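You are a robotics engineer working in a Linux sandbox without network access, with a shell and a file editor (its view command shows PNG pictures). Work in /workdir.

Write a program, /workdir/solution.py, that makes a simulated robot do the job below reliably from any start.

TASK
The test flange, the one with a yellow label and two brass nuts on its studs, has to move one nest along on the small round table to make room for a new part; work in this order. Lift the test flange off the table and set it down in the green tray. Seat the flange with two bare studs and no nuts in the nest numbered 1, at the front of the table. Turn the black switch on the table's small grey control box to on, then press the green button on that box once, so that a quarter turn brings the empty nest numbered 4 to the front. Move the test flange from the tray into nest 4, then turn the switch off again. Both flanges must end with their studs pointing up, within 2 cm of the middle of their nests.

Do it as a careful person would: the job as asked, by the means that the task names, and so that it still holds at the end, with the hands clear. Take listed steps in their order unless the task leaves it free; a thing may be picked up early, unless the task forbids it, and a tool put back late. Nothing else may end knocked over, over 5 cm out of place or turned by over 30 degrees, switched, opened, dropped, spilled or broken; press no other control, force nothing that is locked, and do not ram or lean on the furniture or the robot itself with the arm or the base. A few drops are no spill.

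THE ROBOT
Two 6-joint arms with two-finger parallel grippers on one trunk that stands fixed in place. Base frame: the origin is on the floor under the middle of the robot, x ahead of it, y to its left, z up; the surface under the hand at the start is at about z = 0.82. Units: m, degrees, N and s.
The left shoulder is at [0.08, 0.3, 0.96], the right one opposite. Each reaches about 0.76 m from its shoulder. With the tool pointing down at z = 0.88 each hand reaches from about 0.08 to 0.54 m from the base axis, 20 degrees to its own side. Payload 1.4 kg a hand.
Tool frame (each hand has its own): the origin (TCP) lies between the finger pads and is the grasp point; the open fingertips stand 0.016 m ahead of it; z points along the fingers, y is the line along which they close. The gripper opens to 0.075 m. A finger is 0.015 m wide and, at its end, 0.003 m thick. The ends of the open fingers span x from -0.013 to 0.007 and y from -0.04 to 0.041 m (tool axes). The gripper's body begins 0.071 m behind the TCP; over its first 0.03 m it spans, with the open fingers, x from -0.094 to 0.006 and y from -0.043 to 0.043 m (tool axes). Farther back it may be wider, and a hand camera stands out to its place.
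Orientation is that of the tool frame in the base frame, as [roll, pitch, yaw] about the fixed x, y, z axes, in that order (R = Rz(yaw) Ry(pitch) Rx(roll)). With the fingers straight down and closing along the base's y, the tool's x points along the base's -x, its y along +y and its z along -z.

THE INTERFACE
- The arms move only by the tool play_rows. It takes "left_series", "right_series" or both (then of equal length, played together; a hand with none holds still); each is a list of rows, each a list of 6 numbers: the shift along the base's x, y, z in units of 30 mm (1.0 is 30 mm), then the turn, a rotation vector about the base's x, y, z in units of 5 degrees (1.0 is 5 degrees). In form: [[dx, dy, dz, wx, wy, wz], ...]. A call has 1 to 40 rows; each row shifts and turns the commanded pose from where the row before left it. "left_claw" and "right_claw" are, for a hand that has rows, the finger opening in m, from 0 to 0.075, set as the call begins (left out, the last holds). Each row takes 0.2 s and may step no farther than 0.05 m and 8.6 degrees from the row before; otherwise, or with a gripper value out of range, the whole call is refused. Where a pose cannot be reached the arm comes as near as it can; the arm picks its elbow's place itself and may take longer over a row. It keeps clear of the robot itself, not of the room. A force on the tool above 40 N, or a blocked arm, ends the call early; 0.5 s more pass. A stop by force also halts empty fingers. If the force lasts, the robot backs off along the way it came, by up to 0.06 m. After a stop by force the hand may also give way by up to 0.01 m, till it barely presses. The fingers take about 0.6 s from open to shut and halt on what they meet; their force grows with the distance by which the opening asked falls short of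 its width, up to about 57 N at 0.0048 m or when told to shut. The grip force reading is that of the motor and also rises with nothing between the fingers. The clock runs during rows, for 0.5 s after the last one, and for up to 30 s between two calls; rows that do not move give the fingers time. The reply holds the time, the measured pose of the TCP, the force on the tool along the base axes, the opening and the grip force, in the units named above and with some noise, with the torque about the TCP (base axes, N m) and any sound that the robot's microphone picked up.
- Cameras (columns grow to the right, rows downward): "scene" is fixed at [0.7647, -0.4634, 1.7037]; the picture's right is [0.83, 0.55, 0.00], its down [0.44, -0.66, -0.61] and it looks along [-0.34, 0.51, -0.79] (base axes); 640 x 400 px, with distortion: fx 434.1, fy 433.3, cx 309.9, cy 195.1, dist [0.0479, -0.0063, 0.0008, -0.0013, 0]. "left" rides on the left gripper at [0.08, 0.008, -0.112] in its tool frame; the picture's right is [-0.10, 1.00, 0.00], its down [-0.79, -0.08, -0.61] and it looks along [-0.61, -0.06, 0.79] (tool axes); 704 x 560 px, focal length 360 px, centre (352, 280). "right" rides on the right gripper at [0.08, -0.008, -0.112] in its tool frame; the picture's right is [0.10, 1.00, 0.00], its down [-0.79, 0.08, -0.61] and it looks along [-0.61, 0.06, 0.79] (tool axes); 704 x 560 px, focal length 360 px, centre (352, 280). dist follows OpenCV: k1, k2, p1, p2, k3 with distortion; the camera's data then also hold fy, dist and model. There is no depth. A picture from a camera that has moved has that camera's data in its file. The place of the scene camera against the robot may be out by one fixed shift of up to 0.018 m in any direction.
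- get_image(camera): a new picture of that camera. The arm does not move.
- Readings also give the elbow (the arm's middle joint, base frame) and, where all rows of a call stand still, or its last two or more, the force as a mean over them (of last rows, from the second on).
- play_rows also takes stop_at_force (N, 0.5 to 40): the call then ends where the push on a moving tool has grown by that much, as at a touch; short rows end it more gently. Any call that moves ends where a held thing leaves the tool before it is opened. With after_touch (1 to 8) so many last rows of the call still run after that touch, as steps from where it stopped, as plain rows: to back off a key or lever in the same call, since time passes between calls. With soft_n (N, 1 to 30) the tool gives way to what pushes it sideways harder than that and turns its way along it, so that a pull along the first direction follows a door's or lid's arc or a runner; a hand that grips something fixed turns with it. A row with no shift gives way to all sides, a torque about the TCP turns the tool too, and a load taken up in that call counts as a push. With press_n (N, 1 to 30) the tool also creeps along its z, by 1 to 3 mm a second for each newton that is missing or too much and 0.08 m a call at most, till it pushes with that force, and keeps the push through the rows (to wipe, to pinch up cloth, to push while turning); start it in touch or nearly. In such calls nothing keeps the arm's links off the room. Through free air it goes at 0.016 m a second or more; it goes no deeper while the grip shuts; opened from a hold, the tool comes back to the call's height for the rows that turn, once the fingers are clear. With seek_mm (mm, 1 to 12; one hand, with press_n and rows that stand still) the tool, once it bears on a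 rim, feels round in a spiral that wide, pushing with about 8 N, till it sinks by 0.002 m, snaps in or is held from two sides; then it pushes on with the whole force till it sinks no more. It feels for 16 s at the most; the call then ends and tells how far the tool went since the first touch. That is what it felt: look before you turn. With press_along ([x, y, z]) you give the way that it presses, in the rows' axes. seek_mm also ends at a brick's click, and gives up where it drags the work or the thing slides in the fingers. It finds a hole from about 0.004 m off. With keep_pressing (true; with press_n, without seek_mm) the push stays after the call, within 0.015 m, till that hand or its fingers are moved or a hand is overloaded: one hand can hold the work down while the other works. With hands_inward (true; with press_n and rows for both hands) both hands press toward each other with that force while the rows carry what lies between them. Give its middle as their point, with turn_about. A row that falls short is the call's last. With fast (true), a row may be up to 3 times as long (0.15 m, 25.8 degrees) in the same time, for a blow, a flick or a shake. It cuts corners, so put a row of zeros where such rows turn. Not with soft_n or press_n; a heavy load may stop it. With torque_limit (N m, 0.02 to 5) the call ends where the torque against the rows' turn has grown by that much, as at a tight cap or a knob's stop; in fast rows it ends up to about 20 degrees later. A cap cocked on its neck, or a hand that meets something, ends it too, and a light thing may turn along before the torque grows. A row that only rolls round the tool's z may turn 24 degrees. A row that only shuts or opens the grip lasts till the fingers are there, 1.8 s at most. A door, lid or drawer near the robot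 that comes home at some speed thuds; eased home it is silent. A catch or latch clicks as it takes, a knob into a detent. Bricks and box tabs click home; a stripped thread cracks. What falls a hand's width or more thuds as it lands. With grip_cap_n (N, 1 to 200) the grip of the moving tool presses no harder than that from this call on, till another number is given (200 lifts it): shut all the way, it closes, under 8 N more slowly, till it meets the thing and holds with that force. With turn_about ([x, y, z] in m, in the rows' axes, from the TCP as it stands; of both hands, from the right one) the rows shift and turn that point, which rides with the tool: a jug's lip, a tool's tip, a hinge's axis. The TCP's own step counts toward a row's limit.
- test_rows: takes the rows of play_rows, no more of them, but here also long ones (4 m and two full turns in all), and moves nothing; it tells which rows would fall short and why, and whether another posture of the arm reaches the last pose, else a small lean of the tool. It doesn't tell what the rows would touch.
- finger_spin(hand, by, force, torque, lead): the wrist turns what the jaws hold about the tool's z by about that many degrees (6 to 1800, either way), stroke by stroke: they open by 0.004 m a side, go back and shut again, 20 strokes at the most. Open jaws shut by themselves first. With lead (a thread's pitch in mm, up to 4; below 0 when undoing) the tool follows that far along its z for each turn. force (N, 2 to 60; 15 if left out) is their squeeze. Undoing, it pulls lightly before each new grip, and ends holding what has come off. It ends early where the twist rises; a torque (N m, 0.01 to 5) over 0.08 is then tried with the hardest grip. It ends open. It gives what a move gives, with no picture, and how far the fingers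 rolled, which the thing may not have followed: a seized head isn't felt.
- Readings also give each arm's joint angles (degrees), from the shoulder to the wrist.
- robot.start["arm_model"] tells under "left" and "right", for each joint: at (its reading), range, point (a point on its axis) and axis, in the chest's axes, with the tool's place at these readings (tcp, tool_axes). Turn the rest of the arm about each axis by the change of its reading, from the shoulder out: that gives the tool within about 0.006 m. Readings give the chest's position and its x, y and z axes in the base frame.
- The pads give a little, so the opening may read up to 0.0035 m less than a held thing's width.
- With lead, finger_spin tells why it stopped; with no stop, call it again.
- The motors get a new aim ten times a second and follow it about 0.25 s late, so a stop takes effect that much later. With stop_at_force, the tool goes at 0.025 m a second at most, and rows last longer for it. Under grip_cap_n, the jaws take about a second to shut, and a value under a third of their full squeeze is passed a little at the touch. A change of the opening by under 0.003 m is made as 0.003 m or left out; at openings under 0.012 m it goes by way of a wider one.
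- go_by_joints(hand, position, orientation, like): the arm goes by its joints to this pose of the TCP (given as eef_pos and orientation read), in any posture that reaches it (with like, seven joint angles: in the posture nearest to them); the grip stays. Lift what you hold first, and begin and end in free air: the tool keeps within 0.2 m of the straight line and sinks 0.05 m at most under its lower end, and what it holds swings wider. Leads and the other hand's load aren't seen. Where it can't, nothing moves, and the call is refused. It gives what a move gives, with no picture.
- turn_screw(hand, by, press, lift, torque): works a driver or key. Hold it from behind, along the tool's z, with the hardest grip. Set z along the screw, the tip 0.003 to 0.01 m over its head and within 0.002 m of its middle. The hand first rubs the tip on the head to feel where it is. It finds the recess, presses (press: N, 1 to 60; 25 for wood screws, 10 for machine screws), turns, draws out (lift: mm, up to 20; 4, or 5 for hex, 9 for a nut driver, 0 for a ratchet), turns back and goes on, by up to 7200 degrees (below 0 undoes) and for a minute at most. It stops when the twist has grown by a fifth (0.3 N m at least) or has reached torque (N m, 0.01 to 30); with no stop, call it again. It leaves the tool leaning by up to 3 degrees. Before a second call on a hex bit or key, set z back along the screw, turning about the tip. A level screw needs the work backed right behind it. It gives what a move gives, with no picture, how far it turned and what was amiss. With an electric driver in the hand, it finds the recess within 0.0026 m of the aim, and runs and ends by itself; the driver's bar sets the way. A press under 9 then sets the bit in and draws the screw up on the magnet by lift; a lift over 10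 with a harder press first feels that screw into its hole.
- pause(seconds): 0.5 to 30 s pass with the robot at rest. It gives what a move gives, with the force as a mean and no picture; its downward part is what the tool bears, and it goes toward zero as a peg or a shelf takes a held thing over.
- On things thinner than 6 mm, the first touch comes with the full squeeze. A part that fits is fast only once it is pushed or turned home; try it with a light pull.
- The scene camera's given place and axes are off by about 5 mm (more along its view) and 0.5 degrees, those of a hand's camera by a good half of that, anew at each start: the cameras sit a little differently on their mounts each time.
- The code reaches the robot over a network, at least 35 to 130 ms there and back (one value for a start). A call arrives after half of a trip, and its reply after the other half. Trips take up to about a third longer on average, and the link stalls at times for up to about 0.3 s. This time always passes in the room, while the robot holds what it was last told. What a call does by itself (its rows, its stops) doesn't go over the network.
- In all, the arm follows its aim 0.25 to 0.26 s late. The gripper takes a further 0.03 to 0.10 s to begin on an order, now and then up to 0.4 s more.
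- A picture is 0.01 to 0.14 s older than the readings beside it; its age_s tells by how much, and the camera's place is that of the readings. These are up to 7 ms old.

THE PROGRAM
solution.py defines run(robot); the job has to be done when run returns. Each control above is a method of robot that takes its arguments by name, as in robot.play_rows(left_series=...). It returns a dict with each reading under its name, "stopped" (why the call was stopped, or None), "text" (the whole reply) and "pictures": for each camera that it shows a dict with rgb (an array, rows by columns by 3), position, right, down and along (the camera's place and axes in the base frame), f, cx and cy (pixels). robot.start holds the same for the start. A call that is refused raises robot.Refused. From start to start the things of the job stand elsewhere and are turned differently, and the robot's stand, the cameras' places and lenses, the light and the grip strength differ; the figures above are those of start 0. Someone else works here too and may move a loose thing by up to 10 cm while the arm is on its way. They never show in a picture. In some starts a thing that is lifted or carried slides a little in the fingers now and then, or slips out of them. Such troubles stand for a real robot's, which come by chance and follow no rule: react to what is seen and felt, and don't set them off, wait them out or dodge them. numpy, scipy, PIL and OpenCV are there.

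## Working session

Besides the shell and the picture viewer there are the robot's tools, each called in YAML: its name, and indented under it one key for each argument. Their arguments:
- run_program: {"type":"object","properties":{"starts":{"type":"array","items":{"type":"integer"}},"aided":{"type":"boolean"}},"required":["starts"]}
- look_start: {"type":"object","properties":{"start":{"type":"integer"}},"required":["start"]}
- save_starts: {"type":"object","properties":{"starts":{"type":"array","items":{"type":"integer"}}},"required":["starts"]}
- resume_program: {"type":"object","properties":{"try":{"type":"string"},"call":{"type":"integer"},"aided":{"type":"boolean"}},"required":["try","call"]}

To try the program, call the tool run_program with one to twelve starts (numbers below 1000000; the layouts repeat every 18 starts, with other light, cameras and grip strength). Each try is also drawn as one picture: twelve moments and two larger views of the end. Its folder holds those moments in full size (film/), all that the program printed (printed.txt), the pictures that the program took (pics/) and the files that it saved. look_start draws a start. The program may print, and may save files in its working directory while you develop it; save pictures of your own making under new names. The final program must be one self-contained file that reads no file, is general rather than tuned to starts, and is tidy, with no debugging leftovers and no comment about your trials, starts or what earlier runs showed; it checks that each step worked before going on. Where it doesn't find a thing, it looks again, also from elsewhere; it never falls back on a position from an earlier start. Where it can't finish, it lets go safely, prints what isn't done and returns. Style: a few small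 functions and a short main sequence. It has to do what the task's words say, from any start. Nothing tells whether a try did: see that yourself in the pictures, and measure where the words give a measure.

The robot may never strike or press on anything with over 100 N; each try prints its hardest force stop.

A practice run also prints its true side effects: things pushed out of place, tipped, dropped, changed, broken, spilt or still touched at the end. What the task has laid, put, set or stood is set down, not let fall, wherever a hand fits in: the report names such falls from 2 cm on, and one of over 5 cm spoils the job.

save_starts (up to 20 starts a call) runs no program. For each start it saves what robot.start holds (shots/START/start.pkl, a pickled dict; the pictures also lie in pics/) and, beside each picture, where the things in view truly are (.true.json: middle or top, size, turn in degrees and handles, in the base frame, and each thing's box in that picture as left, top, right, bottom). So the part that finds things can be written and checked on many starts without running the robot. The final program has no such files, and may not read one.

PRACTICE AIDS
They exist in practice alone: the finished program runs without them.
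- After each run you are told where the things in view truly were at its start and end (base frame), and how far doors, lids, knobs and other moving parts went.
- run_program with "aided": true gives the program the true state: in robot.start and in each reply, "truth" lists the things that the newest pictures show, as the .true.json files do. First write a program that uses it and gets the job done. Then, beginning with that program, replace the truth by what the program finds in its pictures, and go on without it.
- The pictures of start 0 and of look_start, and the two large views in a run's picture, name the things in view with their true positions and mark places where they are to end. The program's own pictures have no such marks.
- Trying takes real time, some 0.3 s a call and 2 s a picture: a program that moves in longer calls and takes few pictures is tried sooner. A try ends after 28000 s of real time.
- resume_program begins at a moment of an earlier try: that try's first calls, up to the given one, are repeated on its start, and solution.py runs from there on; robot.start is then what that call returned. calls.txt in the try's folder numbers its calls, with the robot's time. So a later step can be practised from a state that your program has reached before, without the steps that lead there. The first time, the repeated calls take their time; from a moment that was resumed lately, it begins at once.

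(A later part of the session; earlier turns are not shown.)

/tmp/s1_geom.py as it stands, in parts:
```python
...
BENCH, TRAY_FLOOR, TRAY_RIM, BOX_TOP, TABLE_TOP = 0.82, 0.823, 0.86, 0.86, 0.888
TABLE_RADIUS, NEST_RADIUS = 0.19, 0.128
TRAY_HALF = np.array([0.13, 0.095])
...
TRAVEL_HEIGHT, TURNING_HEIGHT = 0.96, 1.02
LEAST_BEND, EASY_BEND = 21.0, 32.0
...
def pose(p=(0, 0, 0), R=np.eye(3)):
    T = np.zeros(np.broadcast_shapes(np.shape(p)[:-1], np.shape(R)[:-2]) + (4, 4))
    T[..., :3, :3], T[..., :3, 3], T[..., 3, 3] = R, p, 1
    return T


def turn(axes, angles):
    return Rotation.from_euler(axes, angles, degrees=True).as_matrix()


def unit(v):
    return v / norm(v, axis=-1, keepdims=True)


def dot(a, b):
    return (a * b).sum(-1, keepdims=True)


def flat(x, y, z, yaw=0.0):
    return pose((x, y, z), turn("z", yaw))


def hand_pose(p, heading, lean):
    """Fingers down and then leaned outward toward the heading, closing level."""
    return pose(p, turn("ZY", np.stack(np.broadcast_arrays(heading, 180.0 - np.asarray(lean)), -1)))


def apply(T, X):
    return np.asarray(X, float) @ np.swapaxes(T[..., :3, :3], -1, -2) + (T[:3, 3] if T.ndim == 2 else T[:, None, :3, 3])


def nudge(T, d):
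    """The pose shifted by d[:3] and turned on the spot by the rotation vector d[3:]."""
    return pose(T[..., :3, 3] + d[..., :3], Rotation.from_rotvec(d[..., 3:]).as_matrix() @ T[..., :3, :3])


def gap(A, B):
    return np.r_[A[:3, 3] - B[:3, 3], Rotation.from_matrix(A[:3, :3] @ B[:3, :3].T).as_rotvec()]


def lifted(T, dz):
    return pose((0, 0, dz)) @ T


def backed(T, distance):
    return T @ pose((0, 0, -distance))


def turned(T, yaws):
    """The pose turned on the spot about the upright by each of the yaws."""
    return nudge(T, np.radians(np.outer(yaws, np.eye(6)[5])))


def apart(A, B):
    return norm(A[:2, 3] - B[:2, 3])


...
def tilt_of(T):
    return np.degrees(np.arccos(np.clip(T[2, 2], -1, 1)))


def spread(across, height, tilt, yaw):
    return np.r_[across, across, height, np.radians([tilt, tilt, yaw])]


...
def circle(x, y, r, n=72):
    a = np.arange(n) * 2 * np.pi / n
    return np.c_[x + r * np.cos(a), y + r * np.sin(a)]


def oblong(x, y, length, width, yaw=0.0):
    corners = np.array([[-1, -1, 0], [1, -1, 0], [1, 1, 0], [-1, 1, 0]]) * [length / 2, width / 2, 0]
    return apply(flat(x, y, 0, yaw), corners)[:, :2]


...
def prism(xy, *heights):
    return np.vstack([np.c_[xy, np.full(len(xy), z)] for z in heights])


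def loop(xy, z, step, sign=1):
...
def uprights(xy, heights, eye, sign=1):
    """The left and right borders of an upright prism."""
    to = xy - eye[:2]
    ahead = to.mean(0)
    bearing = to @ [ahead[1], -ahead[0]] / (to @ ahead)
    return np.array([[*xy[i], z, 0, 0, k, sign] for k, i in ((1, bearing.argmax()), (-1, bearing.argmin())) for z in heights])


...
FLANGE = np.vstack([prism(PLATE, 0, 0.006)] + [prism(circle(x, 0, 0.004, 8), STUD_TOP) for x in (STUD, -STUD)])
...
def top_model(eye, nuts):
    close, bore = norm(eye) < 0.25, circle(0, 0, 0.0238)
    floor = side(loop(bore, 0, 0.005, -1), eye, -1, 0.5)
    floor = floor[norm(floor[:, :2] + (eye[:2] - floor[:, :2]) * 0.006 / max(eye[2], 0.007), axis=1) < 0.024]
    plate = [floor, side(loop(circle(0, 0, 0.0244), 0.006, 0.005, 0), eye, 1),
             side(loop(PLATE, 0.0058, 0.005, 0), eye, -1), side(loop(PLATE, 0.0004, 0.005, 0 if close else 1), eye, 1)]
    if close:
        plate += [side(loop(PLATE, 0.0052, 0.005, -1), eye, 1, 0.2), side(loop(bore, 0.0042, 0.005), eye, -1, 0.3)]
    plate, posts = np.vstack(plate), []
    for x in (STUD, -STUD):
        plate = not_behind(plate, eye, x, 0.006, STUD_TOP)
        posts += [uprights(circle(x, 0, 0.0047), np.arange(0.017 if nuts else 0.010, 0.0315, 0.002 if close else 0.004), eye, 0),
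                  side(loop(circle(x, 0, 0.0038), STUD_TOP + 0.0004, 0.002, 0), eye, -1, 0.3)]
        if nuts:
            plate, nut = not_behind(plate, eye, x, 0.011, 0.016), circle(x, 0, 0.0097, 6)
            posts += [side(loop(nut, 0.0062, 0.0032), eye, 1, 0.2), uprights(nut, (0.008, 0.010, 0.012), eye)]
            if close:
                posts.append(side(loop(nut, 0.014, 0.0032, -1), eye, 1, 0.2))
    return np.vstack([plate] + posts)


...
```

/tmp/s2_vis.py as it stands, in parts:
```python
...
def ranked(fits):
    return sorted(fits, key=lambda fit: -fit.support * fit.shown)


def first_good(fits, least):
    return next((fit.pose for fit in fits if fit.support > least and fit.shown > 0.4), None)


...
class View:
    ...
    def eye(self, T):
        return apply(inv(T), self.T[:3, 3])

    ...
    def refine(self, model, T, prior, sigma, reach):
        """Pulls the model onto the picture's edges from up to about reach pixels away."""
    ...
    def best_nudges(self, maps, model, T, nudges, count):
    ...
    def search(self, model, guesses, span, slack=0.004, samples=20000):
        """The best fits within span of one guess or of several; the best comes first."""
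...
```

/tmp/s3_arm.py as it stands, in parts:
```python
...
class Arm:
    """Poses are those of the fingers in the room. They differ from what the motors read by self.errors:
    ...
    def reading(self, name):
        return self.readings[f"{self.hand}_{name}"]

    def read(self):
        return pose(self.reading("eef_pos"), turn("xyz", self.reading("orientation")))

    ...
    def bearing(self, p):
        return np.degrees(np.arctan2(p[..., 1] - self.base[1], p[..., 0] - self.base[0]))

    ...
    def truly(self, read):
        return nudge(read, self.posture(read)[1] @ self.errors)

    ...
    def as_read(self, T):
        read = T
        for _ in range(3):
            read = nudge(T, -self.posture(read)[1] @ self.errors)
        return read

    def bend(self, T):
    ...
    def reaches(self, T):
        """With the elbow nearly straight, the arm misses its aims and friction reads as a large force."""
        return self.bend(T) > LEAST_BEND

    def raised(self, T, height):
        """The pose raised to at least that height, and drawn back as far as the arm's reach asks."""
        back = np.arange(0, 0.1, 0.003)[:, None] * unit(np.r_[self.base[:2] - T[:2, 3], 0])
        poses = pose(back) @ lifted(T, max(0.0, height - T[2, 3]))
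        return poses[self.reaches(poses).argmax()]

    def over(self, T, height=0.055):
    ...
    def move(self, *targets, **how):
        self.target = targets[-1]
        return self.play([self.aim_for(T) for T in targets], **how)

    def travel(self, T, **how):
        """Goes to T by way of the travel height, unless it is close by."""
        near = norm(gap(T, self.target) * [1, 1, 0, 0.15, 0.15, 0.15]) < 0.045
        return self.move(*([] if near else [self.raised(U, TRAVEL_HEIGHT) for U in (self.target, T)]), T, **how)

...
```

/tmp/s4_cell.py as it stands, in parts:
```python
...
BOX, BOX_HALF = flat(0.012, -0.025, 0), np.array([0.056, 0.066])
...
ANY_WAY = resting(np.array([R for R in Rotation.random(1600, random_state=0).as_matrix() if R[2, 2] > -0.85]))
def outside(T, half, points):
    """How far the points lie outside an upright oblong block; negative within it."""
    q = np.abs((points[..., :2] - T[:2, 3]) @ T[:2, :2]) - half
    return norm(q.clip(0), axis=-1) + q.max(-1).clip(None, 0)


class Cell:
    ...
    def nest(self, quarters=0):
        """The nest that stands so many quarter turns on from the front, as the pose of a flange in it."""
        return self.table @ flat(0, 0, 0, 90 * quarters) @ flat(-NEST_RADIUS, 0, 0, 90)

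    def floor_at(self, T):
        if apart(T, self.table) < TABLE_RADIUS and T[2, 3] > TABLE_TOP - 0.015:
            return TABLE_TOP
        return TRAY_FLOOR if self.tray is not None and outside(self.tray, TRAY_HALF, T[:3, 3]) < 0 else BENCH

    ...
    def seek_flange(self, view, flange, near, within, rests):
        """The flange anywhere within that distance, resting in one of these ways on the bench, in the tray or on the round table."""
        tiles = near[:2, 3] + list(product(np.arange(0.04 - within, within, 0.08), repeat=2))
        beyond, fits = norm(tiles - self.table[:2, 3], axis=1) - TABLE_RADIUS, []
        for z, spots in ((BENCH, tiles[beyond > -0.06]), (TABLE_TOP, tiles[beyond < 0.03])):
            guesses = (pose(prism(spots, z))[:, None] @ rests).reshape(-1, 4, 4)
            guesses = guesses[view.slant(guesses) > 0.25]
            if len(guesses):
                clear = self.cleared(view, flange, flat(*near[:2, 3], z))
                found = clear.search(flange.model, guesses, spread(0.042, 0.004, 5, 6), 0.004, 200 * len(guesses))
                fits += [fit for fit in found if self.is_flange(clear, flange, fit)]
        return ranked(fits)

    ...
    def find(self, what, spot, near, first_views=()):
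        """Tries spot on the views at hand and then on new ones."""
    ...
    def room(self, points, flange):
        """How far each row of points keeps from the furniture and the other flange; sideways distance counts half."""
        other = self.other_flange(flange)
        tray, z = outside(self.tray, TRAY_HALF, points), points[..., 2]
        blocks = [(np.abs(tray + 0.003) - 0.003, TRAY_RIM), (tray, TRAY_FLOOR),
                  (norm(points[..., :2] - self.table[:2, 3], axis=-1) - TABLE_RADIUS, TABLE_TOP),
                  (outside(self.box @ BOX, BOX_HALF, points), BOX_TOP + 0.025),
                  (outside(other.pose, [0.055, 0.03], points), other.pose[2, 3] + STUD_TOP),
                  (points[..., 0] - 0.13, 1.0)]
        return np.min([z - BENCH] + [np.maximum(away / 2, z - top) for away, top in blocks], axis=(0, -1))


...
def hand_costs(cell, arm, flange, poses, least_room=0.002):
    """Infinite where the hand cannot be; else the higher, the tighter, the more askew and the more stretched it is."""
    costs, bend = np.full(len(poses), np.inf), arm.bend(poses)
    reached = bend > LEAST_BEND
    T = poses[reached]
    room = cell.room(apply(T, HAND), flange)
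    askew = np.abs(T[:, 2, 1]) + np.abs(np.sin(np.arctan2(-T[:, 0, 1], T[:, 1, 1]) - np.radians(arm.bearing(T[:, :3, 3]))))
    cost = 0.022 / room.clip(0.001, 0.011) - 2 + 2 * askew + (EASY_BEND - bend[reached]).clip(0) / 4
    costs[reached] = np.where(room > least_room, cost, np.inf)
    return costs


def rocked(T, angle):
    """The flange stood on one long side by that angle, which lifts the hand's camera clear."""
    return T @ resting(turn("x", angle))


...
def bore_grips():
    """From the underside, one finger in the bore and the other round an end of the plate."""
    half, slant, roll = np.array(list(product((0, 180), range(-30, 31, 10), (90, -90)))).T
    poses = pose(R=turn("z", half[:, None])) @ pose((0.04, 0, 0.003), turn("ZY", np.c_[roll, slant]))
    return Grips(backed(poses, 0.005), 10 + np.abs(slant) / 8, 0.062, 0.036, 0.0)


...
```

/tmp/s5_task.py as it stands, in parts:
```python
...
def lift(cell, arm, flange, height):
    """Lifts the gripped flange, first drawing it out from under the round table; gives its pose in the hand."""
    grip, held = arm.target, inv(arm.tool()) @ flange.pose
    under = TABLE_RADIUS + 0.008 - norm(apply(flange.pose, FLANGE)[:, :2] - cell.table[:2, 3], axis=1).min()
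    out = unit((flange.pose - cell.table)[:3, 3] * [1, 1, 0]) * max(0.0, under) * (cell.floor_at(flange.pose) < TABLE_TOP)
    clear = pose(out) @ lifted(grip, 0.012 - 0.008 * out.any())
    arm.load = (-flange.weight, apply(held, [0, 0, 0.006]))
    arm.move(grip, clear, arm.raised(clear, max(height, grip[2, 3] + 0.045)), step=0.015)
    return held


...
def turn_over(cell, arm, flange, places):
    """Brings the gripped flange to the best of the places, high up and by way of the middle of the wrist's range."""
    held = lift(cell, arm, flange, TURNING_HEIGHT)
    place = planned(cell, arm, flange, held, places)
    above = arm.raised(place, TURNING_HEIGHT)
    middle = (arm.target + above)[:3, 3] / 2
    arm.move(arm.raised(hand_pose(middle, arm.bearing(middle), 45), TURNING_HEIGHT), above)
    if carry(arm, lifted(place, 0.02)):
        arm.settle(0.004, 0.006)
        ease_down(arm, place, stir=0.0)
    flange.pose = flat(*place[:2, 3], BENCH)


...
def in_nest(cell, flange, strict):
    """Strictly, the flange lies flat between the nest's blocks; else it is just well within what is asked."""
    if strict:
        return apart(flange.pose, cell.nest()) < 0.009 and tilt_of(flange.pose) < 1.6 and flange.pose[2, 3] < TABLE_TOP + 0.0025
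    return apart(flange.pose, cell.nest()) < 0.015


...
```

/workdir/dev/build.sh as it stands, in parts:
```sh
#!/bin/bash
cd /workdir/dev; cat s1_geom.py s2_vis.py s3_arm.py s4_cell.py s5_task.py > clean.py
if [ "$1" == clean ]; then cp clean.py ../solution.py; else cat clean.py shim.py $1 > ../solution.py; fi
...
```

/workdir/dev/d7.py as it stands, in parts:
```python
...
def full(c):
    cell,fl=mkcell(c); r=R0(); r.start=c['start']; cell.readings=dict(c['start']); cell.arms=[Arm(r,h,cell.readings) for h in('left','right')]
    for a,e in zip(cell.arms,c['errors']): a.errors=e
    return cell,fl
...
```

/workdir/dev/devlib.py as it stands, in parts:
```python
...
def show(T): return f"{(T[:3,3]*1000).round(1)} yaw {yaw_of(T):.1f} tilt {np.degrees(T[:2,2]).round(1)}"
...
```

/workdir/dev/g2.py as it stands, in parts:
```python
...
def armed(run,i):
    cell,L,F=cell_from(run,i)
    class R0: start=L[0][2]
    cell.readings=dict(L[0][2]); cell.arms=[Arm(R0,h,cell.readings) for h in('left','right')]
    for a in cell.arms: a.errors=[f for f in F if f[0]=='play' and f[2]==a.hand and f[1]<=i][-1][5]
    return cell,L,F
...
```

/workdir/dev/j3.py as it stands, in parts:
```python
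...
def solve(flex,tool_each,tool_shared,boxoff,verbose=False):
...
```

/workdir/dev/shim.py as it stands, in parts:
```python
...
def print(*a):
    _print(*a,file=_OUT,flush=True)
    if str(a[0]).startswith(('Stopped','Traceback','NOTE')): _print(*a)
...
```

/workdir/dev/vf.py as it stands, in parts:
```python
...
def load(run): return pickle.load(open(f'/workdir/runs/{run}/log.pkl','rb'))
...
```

```bash
cd /workdir/dev; cat > g7.py <<'E'
exec(open('/workdir/dev/g2.py').read().split("def face2")[0])
cell,L,F=armed('015_start72',130); a=cell.arms[1]
m=L[0][2]['arm_model']['right']; print(m['range']); print(m['at'])
def pitch(read):
    self=a
    offset, upper, fore, hand = self.links
    R, up = read[..., :3, :3], np.array([0.0, 0.0, 1.0])
    wrist, z = read[..., :3, 3] + R @ self.wrist, R[..., 2]
    out = unit((wrist - self.base) * [1, 1, 0])
    across = np.cross(up, out)
    link = unit(z - dot(z, across) * across)
    shoulder, knuckle, swing = self.base + offset * out, wrist - hand * link, np.cross(across, link)
    u, h = dot(knuckle - shoulder, out), dot(knuckle - shoulder, up)
    bend = np.arccos(((u ** 2 + h ** 2 - upper ** 2 - fore ** 2) / (2 * upper * fore)).clip(-1, 1))
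    rise = np.arctan2(u, h) - np.arctan2(fore * np.sin(bend), upper + fore * np.cos(bend))
    pitch = np.degrees(np.pi - np.arctan2(dot(link, out), -dot(link, up)) - rise - bend) - 13.75
    return np.round([np.degrees(rise)[0],np.degrees(bend)[0],pitch[0],u[0]*1000],1)
for i in range(118,140):
    r=L[i][2]
    if isinstance(r,dict) and 'right_eef_pos' in r:
        T=pose(r['right_eef_pos'],turn('xyz',r['right_orientation']))
        print(i,L[i][0],r['right_joint angles'],pitch(T),np.round(r['right_eef_pos'],3),[l[:200] for l in r['text'].split('\n') if 'reach' in l or 'allow' in l])
    else: print(i,L[i][0],r if isinstance(r,str) else '', {k:np.round(v,3) for k,v in L[i][1].items() if k in('position','orientation')})
print(np.degrees(a.errors[:6]))
E
python3 g7.py
```

```text
[[-148.0, 173.0], [-88.0, 118.0], [0.0, 0.0], [2.0, 175.0], [-88.0, 88.0], [2.0, 178.0], [-118.0, 118.0]]
[-0.25, 26.81, 0.0, 93.24, 59.68, 89.64, -0.25]
118 play_rows [15.7, 19.7, 0.0, 127.1, -12.5, 70.0, 75.6] [ 19.7 113.3 -12.4 273.5] [ 0.458 -0.088  0.878] ["right joints allow a turn about the tool's z of: [40.0, -200.0]"]
119 play_rows [15.8, 19.8, 0.0, 127.1, -12.2, 70.2, 75.6] [ 19.8 113.4 -12.2 273.4] [ 0.457 -0.088  0.876] ["right joints allow a turn about the tool's z of: [40.0, -200.0]"]
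120 play_rows [15.6, 6.2, 0.0, 107.3, 22.6, 70.1, 75.6] [  6.2  93.4  22.6 277.3] [ 0.457 -0.089  1.017] ["right joints allow a turn about the tool's z of: [40.0, -200.0]"]
121 play_rows [48.6, 29.0, 0.0, 66.4, 87.1, 132.1, 20.9] [ 29.   52.7  87.1 377.5] [ 0.365 -0.105  1.021] ['right hand out of reach, approached as far as the arm can: row 26 (row 26: joint 4 at its end (1 is at the shoulder); short by 0.004 m and 6.0 degrees)', "right joints allow a turn about the tool's z of: [100.0, -140.0]"]
122 go_by_joints it found no way there; nothing moved {'position': array([ 0.366, -0.109,  1.043]), 'orientation': array([-137.73 ,   11.698, -146.479])}
123 play_rows [51.0, 49.3, 0.0, 74.1, 82.3, 137.7, 34.9] [ 49.3  60.3  82.4 437.7] [ 0.354 -0.105  0.879] ["right joints allow a turn about the tool's z of: [80.0, -160.0]"]
124 play_rows [51.0, 51.0, 0.0, 74.9, 79.4, 137.8, 34.9] [ 50.9  61.2  79.4 438.6] [ 0.356 -0.103  0.862] ["right joints allow a turn about the tool's z of: [80.0, -160.0]"]
125 play_rows [51.2, 51.7, 0.0, 75.3, 78.6, 138.3, 35.1] [ 51.6  61.6  78.6 438.7] [ 0.356 -0.104  0.856] ["right joints allow a turn about the tool's z of: [80.0, -160.0]"]
126 play_rows [51.2, 51.6, 0.0, 75.3, 78.7, 138.3, 35.1] [ 51.6  61.6  78.7 438.8] [ 0.356 -0.103  0.857] ["right joints allow a turn about the tool's z of: [80.0, -160.0]"]
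127 play_rows [51.2, 51.6, 0.0, 75.5, 78.2, 138.3, 34.9] [ 51.6  61.8  78.2 438.4] [ 0.356 -0.103  0.855] ["right joints allow a turn about the tool's z of: [80.0, -160.0]"]
128 play_rows [54.5, 52.7, 0.0, 68.2, 87.7, 137.4, 39.3] [ 52.7  54.4  87.7 451. ] [ 0.343 -0.082  0.88 ] ['right hand out of reach, approached as far as the arm can: row 4 (row 4: joint 4 at its end (1 is at the shoulder); short by 0.005 m and 0.0 degrees)', "right joints allow a turn about the tool's z of: [80.0, -160.0]"]
129 go_by_joints [56.8, 40.7, 0.0, 87.8, 83.2, 136.5, 42.2] [ 40.6  74.2  83.1 400.8] [ 0.299 -0.118  0.893] []
130 play_rows [56.8, 37.4, 0.0, 86.5, 87.5, 136.4, 42.4] [ 37.3  72.8  87.5 396.8] [ 0.297 -0.121  0.921] ['right hand out of reach, approached as far as the arm can: row 2 (row 2: joint 4 at its end (1 is at the shoulder); short by 0.012 m and 0.0 degrees)', "right joints allow a turn about the tool's z of: [70.0, -170.0]"]
131 go_by_joints it found no way there; nothing moved {'position': array([ 0.297, -0.121,  0.935]), 'orientation': array([-126.1,    1.9, -151. ])}
132 play_rows [56.8, 37.4, 0.0, 86.5, 87.5, 136.4, 42.4] [ 37.3  72.8  87.5 396.9] [ 0.297 -0.121  0.92 ] ["right joints allow a turn about the tool's z of: [70.0, -170.0]"]
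133 get_image  {}
134 play_rows [56.8, 36.8, 0.0, 86.4, 87.6, 136.4, 42.2] [ 36.7  72.6  87.6 395.9] [ 0.297 -0.12   0.924] ['right hand out of reach, approached as far as the arm can: row 1 (row 1: joint 4 at its end (1 is at the shoulder); short by 0.016 m and 0.0 degrees)', "right joints allow a turn about the tool's z of: [70.0, -170.0]"]
135 go_by_joints it found no way there; nothing moved {'position': array([ 0.297, -0.12 ,  0.939]), 'orientation': array([-126.4,    2.2, -150.9])}
136 play_rows [56.7, 36.5, 0.0, 86.4, 87.6, 136.4, 42.1] [ 36.4  72.7  87.6 395. ] [ 0.298 -0.121  0.925] ['right hand out of reach, approached as far as the arm can: row 1 (row 1: joint 4 at its end (1 is at the shoulder); short by 0.015 m and 0.0 degrees)', "right joints allow a turn about the tool's z of: [70.0, -160.0]"]
137 go_by_joints it found no way there; nothing moved {'position': array([ 0.298, -0.121,  0.94 ]), 'orientation': array([-126.5,    2.3, -150.8])}
138 play_rows [56.7, 35.6, 0.0, 86.4, 87.7, 136.4, 41.6] [ 35.6  72.7  87.7 393.3] [ 0.298 -0.12   0.93 ] ['right hand out of reach, approached as far as the arm can: row 1 (row 1: joint 4 at its end (1 is at the shoulder); short by 0.013 m and 0.0 degrees)', "right joints allow a turn about the tool's z of: [70.0, -160.0]"]
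139 go_by_joints it found no way there; nothing moved {'position': array([ 0.298, -0.121,  0.944]), 'orientation': array([-126.8,    2.7, -150.6])}
[ 0.2077394   1.65366665 -1.70321277  1.35248639  1.72017598 -1.18439615]
```

```bash
cd /workdir/dev; python3 - <<'E'
def sub(f,a,b):
    s=open(f).read(); assert s.count(a)==1,(f,a,s.count(a)); open(f,'w').write(s.replace(a,b))
sub('s4_cell.py',"0.062, 0.036, 0.0)","0.062, 0.04, 0.0)")
sub('s3_arm.py','''        """The pose raised to at least that height, and drawn back as far as the arm's reach asks."""
        back = np.arange(0, 0.1, 0.003)[:, None] * unit(np.r_[self.base[:2] - T[:2, 3], 0])
        poses = pose(back) @ lifted(T, max(0.0, height - T[2, 3]))
        return poses[self.reaches(poses).argmax()]
''','''        """The pose raised to at least that height, and shifted aside no more than the arm's reach asks."""
        ways = turn("z", self.bearing(T[:3, 3]) + np.c_[[180, 0, 135, -135, 90, -90, 45, -45]])[..., 0]
        poses = pose(np.kron(np.c_[0:0.1:0.003], ways)) @ lifted(T, max(0.0, height - T[2, 3]))
        return poses[self.reaches(poses).argmax()]

    def way_to(self, T, height):
        """Poses that lead to above T at that height at least, with a detour where the straight way is out of reach."""
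        first, last = self.raised(self.target, height), self.raised(T, height)
        between = nudge(first, np.c_[0.1:0.95:0.1] * gap(last, first))
        return [first, *[self.raised(U, height) for U in between[~self.reaches(between)]], last]
''')
sub('s3_arm.py',"*([] if near else [self.raised(U, TRAVEL_HEIGHT) for U in (self.target, T)])","*([] if near else self.way_to(T, TRAVEL_HEIGHT))")
sub('s5_task.py','''    above = arm.raised(place, TURNING_HEIGHT)
    middle = (arm.target + above)[:3, 3] / 2
    arm.move(arm.raised(hand_pose(middle, arm.bearing(middle), 45), TURNING_HEIGHT), above)
''','''    middle = (arm.target + place)[:3, 3] / 2
    for T in (hand_pose(middle, arm.bearing(middle), 45), place):
        arm.move(*arm.way_to(T, TURNING_HEIGHT))
''')
sub('s4_cell.py','''    """Infinite where the hand cannot be; else the higher, the tighter, the more askew and the more stretched it is."""
    costs, bend = np.full(len(poses), np.inf), arm.bend(poses)
    reached = bend > LEAST_BEND
''','''    """Infinite where the hand cannot come and go; else the higher, the tighter, more askew and more stretched it is."""
    costs, bend = np.full(len(poses), np.inf), arm.bend(poses)
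    reached = (bend > LEAST_BEND) & (arm.bend(backed(poses, 0.04)) > 0)
''')
E
./build.sh; cat > g8.py <<'E'
exec(open('/workdir/dev/g2.py').read().split("def face2")[0])
cell,L,F=armed('015_start72',130); a=cell.arms[1]
for i in (121,128,130,138):
    r=L[i][2]; T=a.truly(pose(r['right_eef_pos'],turn('xyz',r['right_orientation']))); t=time.time()
    U=a.raised(T,T[2,3]+.015); V=a.raised(T,.96); print(i,show(T),'->',((U-T)[:3,3]*1000).round(),((V-T)[:3,3]*1000).round(),a.reaches(U),a.reaches(V),time.time()-t)
    a.target=T; print([show(W) for W in a.way_to(hand_pose([.33,-.33,1.02],0,25),.96)])
# how often would the normal paths change?
import glob
for run in sorted(glob.glob('../runs/014_*'))[:12]:
    L,F=load(run.split('/')[-1])
    class R0: start=L[0][2]
    arms={h:Arm(R0,h,dict(L[0][2])) for h in('left','right')}; n=0; out=[]
    for f in F:
        if f[0]!='play': continue
        a=arms[f[2]]; a.errors=f[5]; who=L[f[1]][3]
        if 'travel' in who and norm(gap(f[4],a.target)*[1,1,0,.15,.15,.15])>.045:
            w=a.way_to(f[4],.96); n+=1
            if len(w)>2:
                A,B=w[0],w[-1]; bt=nudge(A,np.c_[0.1:0.95:0.1]*gap(B,A)); bad=bt[~a.reaches(bt)]
                out.append((f[1],who.split('<')[-1],len(w)-2,int(max(apart(x,y) for x,y in zip(bad,w[1:-1]))*1000)))
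        a.target=f[4]
    print(run,n,out)
E
python3 g8.py
```

```text
121 [ 370.3 -104.4 1022.8] yaw -145.7 tilt [ 27.8 -28.3] -> [ -9. -41.  15.] [ -5. -23.   0.] True True 0.00754094123840332
['[ 365.  -127.8 1022.8] yaw -145.7 tilt [ 27.8 -28.3]', '[ 330. -330. 1020.] yaw 180.0 tilt [24.2  0. ]']
128 [349.2 -80.1 880.4] yaw -149.4 tilt [ 24.4 -40.4] -> [ -4. -30.  15.] [-12. -86.  80.] True True 0.007204532623291016
['[ 337.4 -166.3  960. ] yaw -149.4 tilt [ 24.4 -40.4]', '[ 330. -330. 1020.] yaw 180.0 tilt [24.2  0. ]']
130 [ 304.2 -117.8  922.3] yaw -149.3 tilt [ 24.3 -40.7] -> [ 23. -31.  15.] [ 36. -48.  38.] True True 0.006842851638793945
['[ 340.  -165.9  960. ] yaw -149.3 tilt [ 24.3 -40.7]', '[ 330. -330. 1020.] yaw 180.0 tilt [24.2  0. ]']
138 [ 305.1 -117.5  931.4] yaw -148.9 tilt [ 24.8 -40. ] -> [ 23. -31.  15.] [ 32. -43.  29.] True True 0.006978273391723633
['[ 337.3 -160.9  960. ] yaw -148.9 tilt [ 24.8 -40. ]', '[ 330. -330. 1020.] yaw 180.0 tilt [24.2  0. ]']
../runs/014_start58 30 []
../runs/014_start59 26 []
../runs/014_start60 34 []
../runs/014_start61 26 []
../runs/014_start62 27 []
../runs/014_start63 26 []
../runs/014_start64 26 []
../runs/014_start65 26 []
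../runs/014_start66 32 []
../runs/014_start67 26 []
../runs/014_start68 28 []
../runs/014_start69 26 []
```

```bash
cd /workdir/dev; awk 'length>125 {print FILENAME":"FNR": "length": "$0}' s1_geom.py s2_vis.py s3_arm.py s4_cell.py s5_task.py
```

```text
s1_geom.py:151: 126:     return np.array([[*xy[i], z, 0, 0, k, sign] for k, i in ((1, bearing.argmax()), (-1, bearing.argmin())) for z in heights])
s1_geom.py:188: 129:         posts += [uprights(circle(x, 0, 0.0047), np.arange(0.017 if nuts else 0.010, 0.0315, 0.002 if close else 0.004), eye, 0),
s1_geom.py:224: 131:     return np.vstack(quarters + [loop(circle(0, 0, TABLE_RADIUS, 180), -0.0005, 0.012, 0), loop(circle(0, 0, 0.03), 0.001, 0.008)])
s2_vis.py:28: 137:         self.K = np.array([[picture["f"], 0, picture["cx"] - 0.5], [0, picture.get("fy", picture["f"]), picture["cy"] - 0.5], [0, 0, 1]])
s2_vis.py:29: 134:         rgb = cv2.undistort(np.ascontiguousarray(picture["rgb"], np.uint8), self.K, np.array(picture.get("dist", np.zeros(5)), float))
s2_vis.py:105: 136:                 step = np.linalg.solve(J.T @ (J * w[:, None]) + np.diag(sigma ** -2.0), J.T @ (w * offset) - gap(T, prior) / sigma ** 2)
s2_vis.py:143: 129:             rough += [(score, T, prior) for score, T in self.best_nudges(maps, model, prior, nudges, max(2, 60 // len(guesses)))]
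s2_vis.py:152: 131:         return ranked(self.refine(model, T, prior, 0.7 * span, reach) for _, T, prior in sorted(distinct, key=lambda r: -r[0])[:6])
s3_arm.py:61: 129:         free = (bend < 2.7) & (np.abs(pitch) < 83) & (np.abs(dot(z, across)) < 0.9) & (dot(swing, R[..., 0]) > -0.2) & (u > 0.03)
s3_arm.py:62: 126:         joints = [(self.base, up + 0 * z), (shoulder, across), (elbow, across), (knuckle, across), (wrist, swing), (wrist, z)]
s3_arm.py:134: 130:             self.readings.update(self.robot.go_by_joints(hand=self.hand, position=list(self.aim[:3, 3]), orientation=list(angles),
s4_cell.py:74: 153:             seen = first_good(scene.search(table_model, turned(flat(0.75, 0, TABLE_TOP), (-12, 0, 12)), spread(0.25, 0.001, 0.3, 6), 0.007, 50000), 0.35)
s4_cell.py:117: 145:         return first_good(view.search(tray_model, turned(flat(x, y, BENCH), range(0, 180, 10)), spread(0.07, 0.003, 0.5, 5), 0.007, 30000), 0.35)
s4_cell.py:129: 128:         fits = view.search(box_model, turned(flat(0.6, -0.2, BOX_TOP), (-14, 0, 14)), spread(0.25, 0.003, 0.5, 7), 0.004, 60000)
s4_cell.py:157: 168:             bodies += [apply(self.table, prism(circle(0, 0, TABLE_RADIUS), 0, -0.012)), apply(self.box @ BOX, prism(oblong(0, 0, *(2 * BOX_HALF)), 0, BENCH - BOX_TOP))]
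s4_cell.py:174: 133:         """The flange anywhere within that distance, resting in one of these ways on the bench, in the tray or on the round table."""
s4_cell.py:195: 129:         leaning = [fit for fit in self.seek_flange(view, flange, rough, 0.04, ANY_WAY) if fit.support > fallen[0].support + 0.05]
s4_cell.py:215: 135:         self.test.pose = self.find(self.test.name, partial(self.seek_upright, flange=self.test, near=front, within=0.12), front, hands)
s4_cell.py:216: 137:         self.bare.pose = self.find(self.bare.name, partial(self.seek_upright, flange=self.bare, near=bench, within=0.24), bench, [scene])
s4_cell.py:232: 158: HAND = np.array([[0.006, k * y, z] for k in (1, -1) for y, z in ((0.024, 0.016), (0.026, 0), (0.032, -0.015), (0.04, -0.03), (0.054, -0.058), (0.05, -0.085))]
s4_cell.py:233: 164:                 + [[x, k * y, z] for k in (1, -1) for x, y, z in ((-0.006, 0.023, 0.016), (-0.035, 0.024, -0.014), (-0.075, 0.05, -0.058), (-0.094, 0.043, -0.085))]
s4_cell.py:240: 129:     """Poses of the hand in the flange's frame, their costs, the fingers' opening before and in the hold, and the room needed."""
s4_cell.py:277: 143:         margin = np.minimum(-outside(cell.tray, TRAY_HALF - 0.005, rim), norm(rim[..., :2] - cell.table[:2, 3], axis=-1) - TABLE_RADIUS).min(1)
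s4_cell.py:284: 134:     """Free spots on that arm's side: the flange as nearly upright as can be, or else studs down with its raised side to the robot."""
s4_cell.py:291: 138:     rests = np.concatenate([turned(rocked(np.eye(4), k * angle), range(0, 360, 15)) for k in (1, -1) for angle in (5, 35, 45, 55, 138.4)])
s5_task.py:177: 128:         return apart(flange.pose, cell.nest()) < 0.009 and tilt_of(flange.pose) < 1.6 and flange.pose[2, 3] < TABLE_TOP + 0.0025
```

```bash
cd /workdir/dev; python3 - <<'E'
def sub(f,a,b):
    s=open(f).read(); assert s.count(a)==1,(f,a,s.count(a)); open(f,'w').write(s.replace(a,b))
f='s1_geom.py'
sub(f,'''    return np.array([[*xy[i], z, 0, 0, k, sign] for k, i in ((1, bearing.argmax()), (-1, bearing.argmin())) for z in heights])
''','''    borders = (1, xy[bearing.argmax()]), (-1, xy[bearing.argmin()])
    return np.array([[*p, z, 0, 0, way, sign] for way, p in borders for z in heights])
''')
sub(f,'''    plate, posts = np.vstack(plate), []
''','''    plate, posts = np.vstack(plate), []
    heights = np.arange(0.017 if nuts else 0.010, 0.0315, 0.002 if close else 0.004)
''')
sub(f,"uprights(circle(x, 0, 0.0047), np.arange(0.017 if nuts else 0.010, 0.0315, 0.002 if close else 0.004), eye, 0)","uprights(circle(x, 0, 0.0047), heights, eye, 0)")
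sub(f,'''    return np.vstack(quarters + [loop(circle(0, 0, TABLE_RADIUS, 180), -0.0005, 0.012, 0), loop(circle(0, 0, 0.03), 0.001, 0.008)])
''','''    rim, hub = loop(circle(0, 0, TABLE_RADIUS, 180), -0.0005, 0.012, 0), loop(circle(0, 0, 0.03), 0.001, 0.008)
    return np.vstack([*quarters, rim, hub])
''')
f='s2_vis.py'
sub(f,'''        self.K = np.array([[picture["f"], 0, picture["cx"] - 0.5], [0, picture.get("fy", picture["f"]), picture["cy"] - 0.5], [0, 0, 1]])
        rgb = cv2.undistort(np.ascontiguousarray(picture["rgb"], np.uint8), self.K, np.array(picture.get("dist", np.zeros(5)), float))
''','''        fx, fy, dist = picture["f"], picture.get("fy", picture["f"]), np.array(picture.get("dist", np.zeros(5)), float)
        self.K = np.array([[fx, 0, picture["cx"] - 0.5], [0, fy, picture["cy"] - 0.5], [0, 0, 1]])
        rgb = cv2.undistort(np.ascontiguousarray(picture["rgb"], np.uint8), self.K, dist)
''')
sub(f,'''                step = np.linalg.solve(J.T @ (J * w[:, None]) + np.diag(sigma ** -2.0), J.T @ (w * offset) - gap(T, prior) / sigma ** 2)
''','''                pull = J.T @ (w * offset) - gap(T, prior) / sigma ** 2
                step = np.linalg.solve(J.T @ (J * w[:, None]) + np.diag(sigma ** -2.0), pull)
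''')
sub(f,'''            rough += [(score, T, prior) for score, T in self.best_nudges(maps, model, prior, nudges, max(2, 60 // len(guesses)))]
''','''            best = self.best_nudges(maps, model, prior, nudges, max(2, 60 // len(guesses)))
            rough += [(score, T, prior) for score, T in best]
''')
sub(f,'''        return ranked(self.refine(model, T, prior, 0.7 * span, reach) for _, T, prior in sorted(distinct, key=lambda r: -r[0])[:6])
''','''        distinct.sort(key=lambda r: -r[0])
        return ranked(self.refine(model, T, prior, 0.7 * span, reach) for _, T, prior in distinct[:6])
''')
f='s3_arm.py'
sub(f,'''        free = (bend < 2.7) & (np.abs(pitch) < 83) & (np.abs(dot(z, across)) < 0.9) & (dot(swing, R[..., 0]) > -0.2) & (u > 0.03)
        joints = [(self.base, up + 0 * z), (shoulder, across), (elbow, across), (knuckle, across), (wrist, swing), (wrist, z)]
''','''        wrist_free = (np.abs(pitch) < 83) & (np.abs(dot(z, across)) < 0.9) & (dot(swing, R[..., 0]) > -0.2)
        free = wrist_free & (bend < 2.7) & (u > 0.03)
        joints = zip((self.base, shoulder, elbow, knuckle, wrist, wrist), (up + 0 * z, across, across, across, swing, z))
''')
sub(f,'''            self.readings.update(self.robot.go_by_joints(hand=self.hand, position=list(self.aim[:3, 3]), orientation=list(angles),
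                                                         like=self.reading("joint angles")))
''','''            self.readings.update(self.robot.go_by_joints(hand=self.hand, position=list(self.aim[:3, 3]),
                                                         orientation=list(angles), like=self.reading("joint angles")))
''')
f='s4_cell.py'
sub(f,'''        for _ in range(3):
            scene = self.scene()
            seen = first_good(scene.search(table_model, turned(flat(0.75, 0, TABLE_TOP), (-12, 0, 12)), spread(0.25, 0.001, 0.3, 6), 0.007, 50000), 0.35)
''','''        ahead = turned(flat(0.75, 0, TABLE_TOP), (-12, 0, 12))
        for _ in range(3):
            scene = self.scene()
            seen = first_good(scene.search(table_model, ahead, spread(0.25, 0.001, 0.3, 6), 0.007, 50000), 0.35)
''')
sub(f,'''        return first_good(view.search(tray_model, turned(flat(x, y, BENCH), range(0, 180, 10)), spread(0.07, 0.003, 0.5, 5), 0.007, 30000), 0.35)
''','''        guesses = turned(flat(x, y, BENCH), range(0, 180, 10))
        return first_good(view.search(tray_model, guesses, spread(0.07, 0.003, 0.5, 5), 0.007, 30000), 0.35)
''')
sub(f,'''        fits = view.search(box_model, turned(flat(0.6, -0.2, BOX_TOP), (-14, 0, 14)), spread(0.25, 0.003, 0.5, 7), 0.004, 60000)
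''','''        ahead = turned(flat(0.6, -0.2, BOX_TOP), (-14, 0, 14))
        fits = view.search(box_model, ahead, spread(0.25, 0.003, 0.5, 7), 0.004, 60000)
''')
sub(f,'''            bodies += [apply(self.table, prism(circle(0, 0, TABLE_RADIUS), 0, -0.012)), apply(self.box @ BOX, prism(oblong(0, 0, *(2 * BOX_HALF)), 0, BENCH - BOX_TOP))]
''','''            bodies += [apply(self.table, prism(circle(0, 0, TABLE_RADIUS), 0, -0.012)),
                       apply(self.box @ BOX, prism(oblong(0, 0, *(2 * BOX_HALF)), 0, BENCH - BOX_TOP))]
''')
sub(f,"The flange anywhere within that distance, resting in one of these ways on the bench, in the tray or on the round table.","The flange anywhere within that distance, resting in one of these ways on bench, tray or round table.")
sub(f,'''        leaning = [fit for fit in self.seek_flange(view, flange, rough, 0.04, ANY_WAY) if fit.support > fallen[0].support + 0.05]
        return first_good(leaning + fallen, 0.55)
''','''        leaning = self.seek_flange(view, flange, rough, 0.04, ANY_WAY)
        return first_good([fit for fit in leaning if fit.support > fallen[0].support + 0.05] + fallen, 0.55)
''')
sub(f,'''        self.test.pose = self.find(self.test.name, partial(self.seek_upright, flange=self.test, near=front, within=0.12), front, hands)
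        self.bare.pose = self.find(self.bare.name, partial(self.seek_upright, flange=self.bare, near=bench, within=0.24), bench, [scene])
''','''        for flange, near, within, views in ((self.test, front, 0.12, hands), (self.bare, bench, 0.24, [scene])):
            spot = partial(self.seek_upright, flange=flange, near=near, within=within)
            flange.pose = self.find(flange.name, spot, near, views)
''')
sub(f,'''HAND = np.array([[0.006, k * y, z] for k in (1, -1) for y, z in ((0.024, 0.016), (0.026, 0), (0.032, -0.015), (0.04, -0.03), (0.054, -0.058), (0.05, -0.085))]
                + [[x, k * y, z] for k in (1, -1) for x, y, z in ((-0.006, 0.023, 0.016), (-0.035, 0.024, -0.014), (-0.075, 0.05, -0.058), (-0.094, 0.043, -0.085))]
                + [[x, 0, -0.121] for x in (0.03, 0.045, 0.06, 0.072)]
                + [[x, y, z] for x, z in ((0.088, -0.108), (0.1, -0.124), (0.072, -0.121)) for y in (-0.02, 0.02)])
''','''HALF_HAND = np.array([
    [0.006, 0.024, 0.016], [0.006, 0.026, 0], [0.006, 0.032, -0.015], [0.006, 0.04, -0.03],  # finger, lower edge
    [-0.006, 0.023, 0.016], [-0.035, 0.024, -0.014],  # finger, upper edge
    [0.006, 0.054, -0.058], [0.006, 0.05, -0.085], [-0.075, 0.05, -0.058], [-0.094, 0.043, -0.085],  # body
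    [0.03, 0, -0.121], [0.045, 0, -0.121], [0.06, 0, -0.121], [0.072, 0, -0.121],  # camera's stalk
    [0.088, 0.02, -0.108], [0.1, 0.02, -0.124], [0.072, 0.02, -0.121]])  # camera
HAND = np.vstack([HALF_HAND, HALF_HAND * [1, -1, 1]])
''')
sub(f,"Poses of the hand in the flange's frame, their costs, the fingers' opening before and in the hold, and the room needed.","Poses of the hand in the flange's frame, their costs, the opening before and in the hold, and the room needed.")
sub(f,'''        margin = np.minimum(-outside(cell.tray, TRAY_HALF - 0.005, rim), norm(rim[..., :2] - cell.table[:2, 3], axis=-1) - TABLE_RADIUS).min(1)
''','''        margin = np.minimum(-outside(cell.tray, TRAY_HALF - 0.005, rim), cell.beyond_table(rim)).min(1)
''')
sub(f,'''    def floor_at(self, T):
''','''    def beyond_table(self, points):
        return norm(points[..., :2] - self.table[:2, 3], axis=-1) - TABLE_RADIUS

    def floor_at(self, T):
''')
sub(f,"beyond, fits = norm(tiles - self.table[:2, 3], axis=1) - TABLE_RADIUS, []","beyond, fits = self.beyond_table(tiles), []")
sub(f,'''                  (norm(points[..., :2] - self.table[:2, 3], axis=-1) - TABLE_RADIUS, TABLE_TOP),
''','''                  (self.beyond_table(points), TABLE_TOP),
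''')
sub(f,"Free spots on that arm's side: the flange as nearly upright as can be, or else studs down with its raised side to the robot.","Free spots on that arm's side: the flange as upright as can be, or else studs down with its high side to the robot.")
sub(f,'''    rests = np.concatenate([turned(rocked(np.eye(4), k * angle), range(0, 360, 15)) for k in (1, -1) for angle in (5, 35, 45, 55, 138.4)])
''','''    rocks = [way * angle for way in (1, -1) for angle in (5, 35, 45, 55, 138.4)]
    rests = np.concatenate([turned(rocked(np.eye(4), rock), range(0, 360, 15)) for rock in rocks])
''')
f='s5_task.py'
sub(f,"under = TABLE_RADIUS + 0.008 - norm(apply(flange.pose, FLANGE)[:, :2] - cell.table[:2, 3], axis=1).min()","under = 0.008 - cell.beyond_table(apply(flange.pose, FLANGE)).min()")
sub(f,'''    if strict:
        return apart(flange.pose, cell.nest()) < 0.009 and tilt_of(flange.pose) < 1.6 and flange.pose[2, 3] < TABLE_TOP + 0.0025
    return apart(flange.pose, cell.nest()) < 0.015
''','''    off, flush = apart(flange.pose, cell.nest()), tilt_of(flange.pose) < 1.6 and flange.pose[2, 3] < TABLE_TOP + 0.0025
    return off < 0.009 and flush if strict else off < 0.015
''')
E
./build.sh x3.py; awk 'length>125 {print FILENAME":"FNR": "length": "$0}' clean.py; python3 -m pyflakes clean.py 2>&1 | head
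```

```text
python3.13: No module named pyflakes
```

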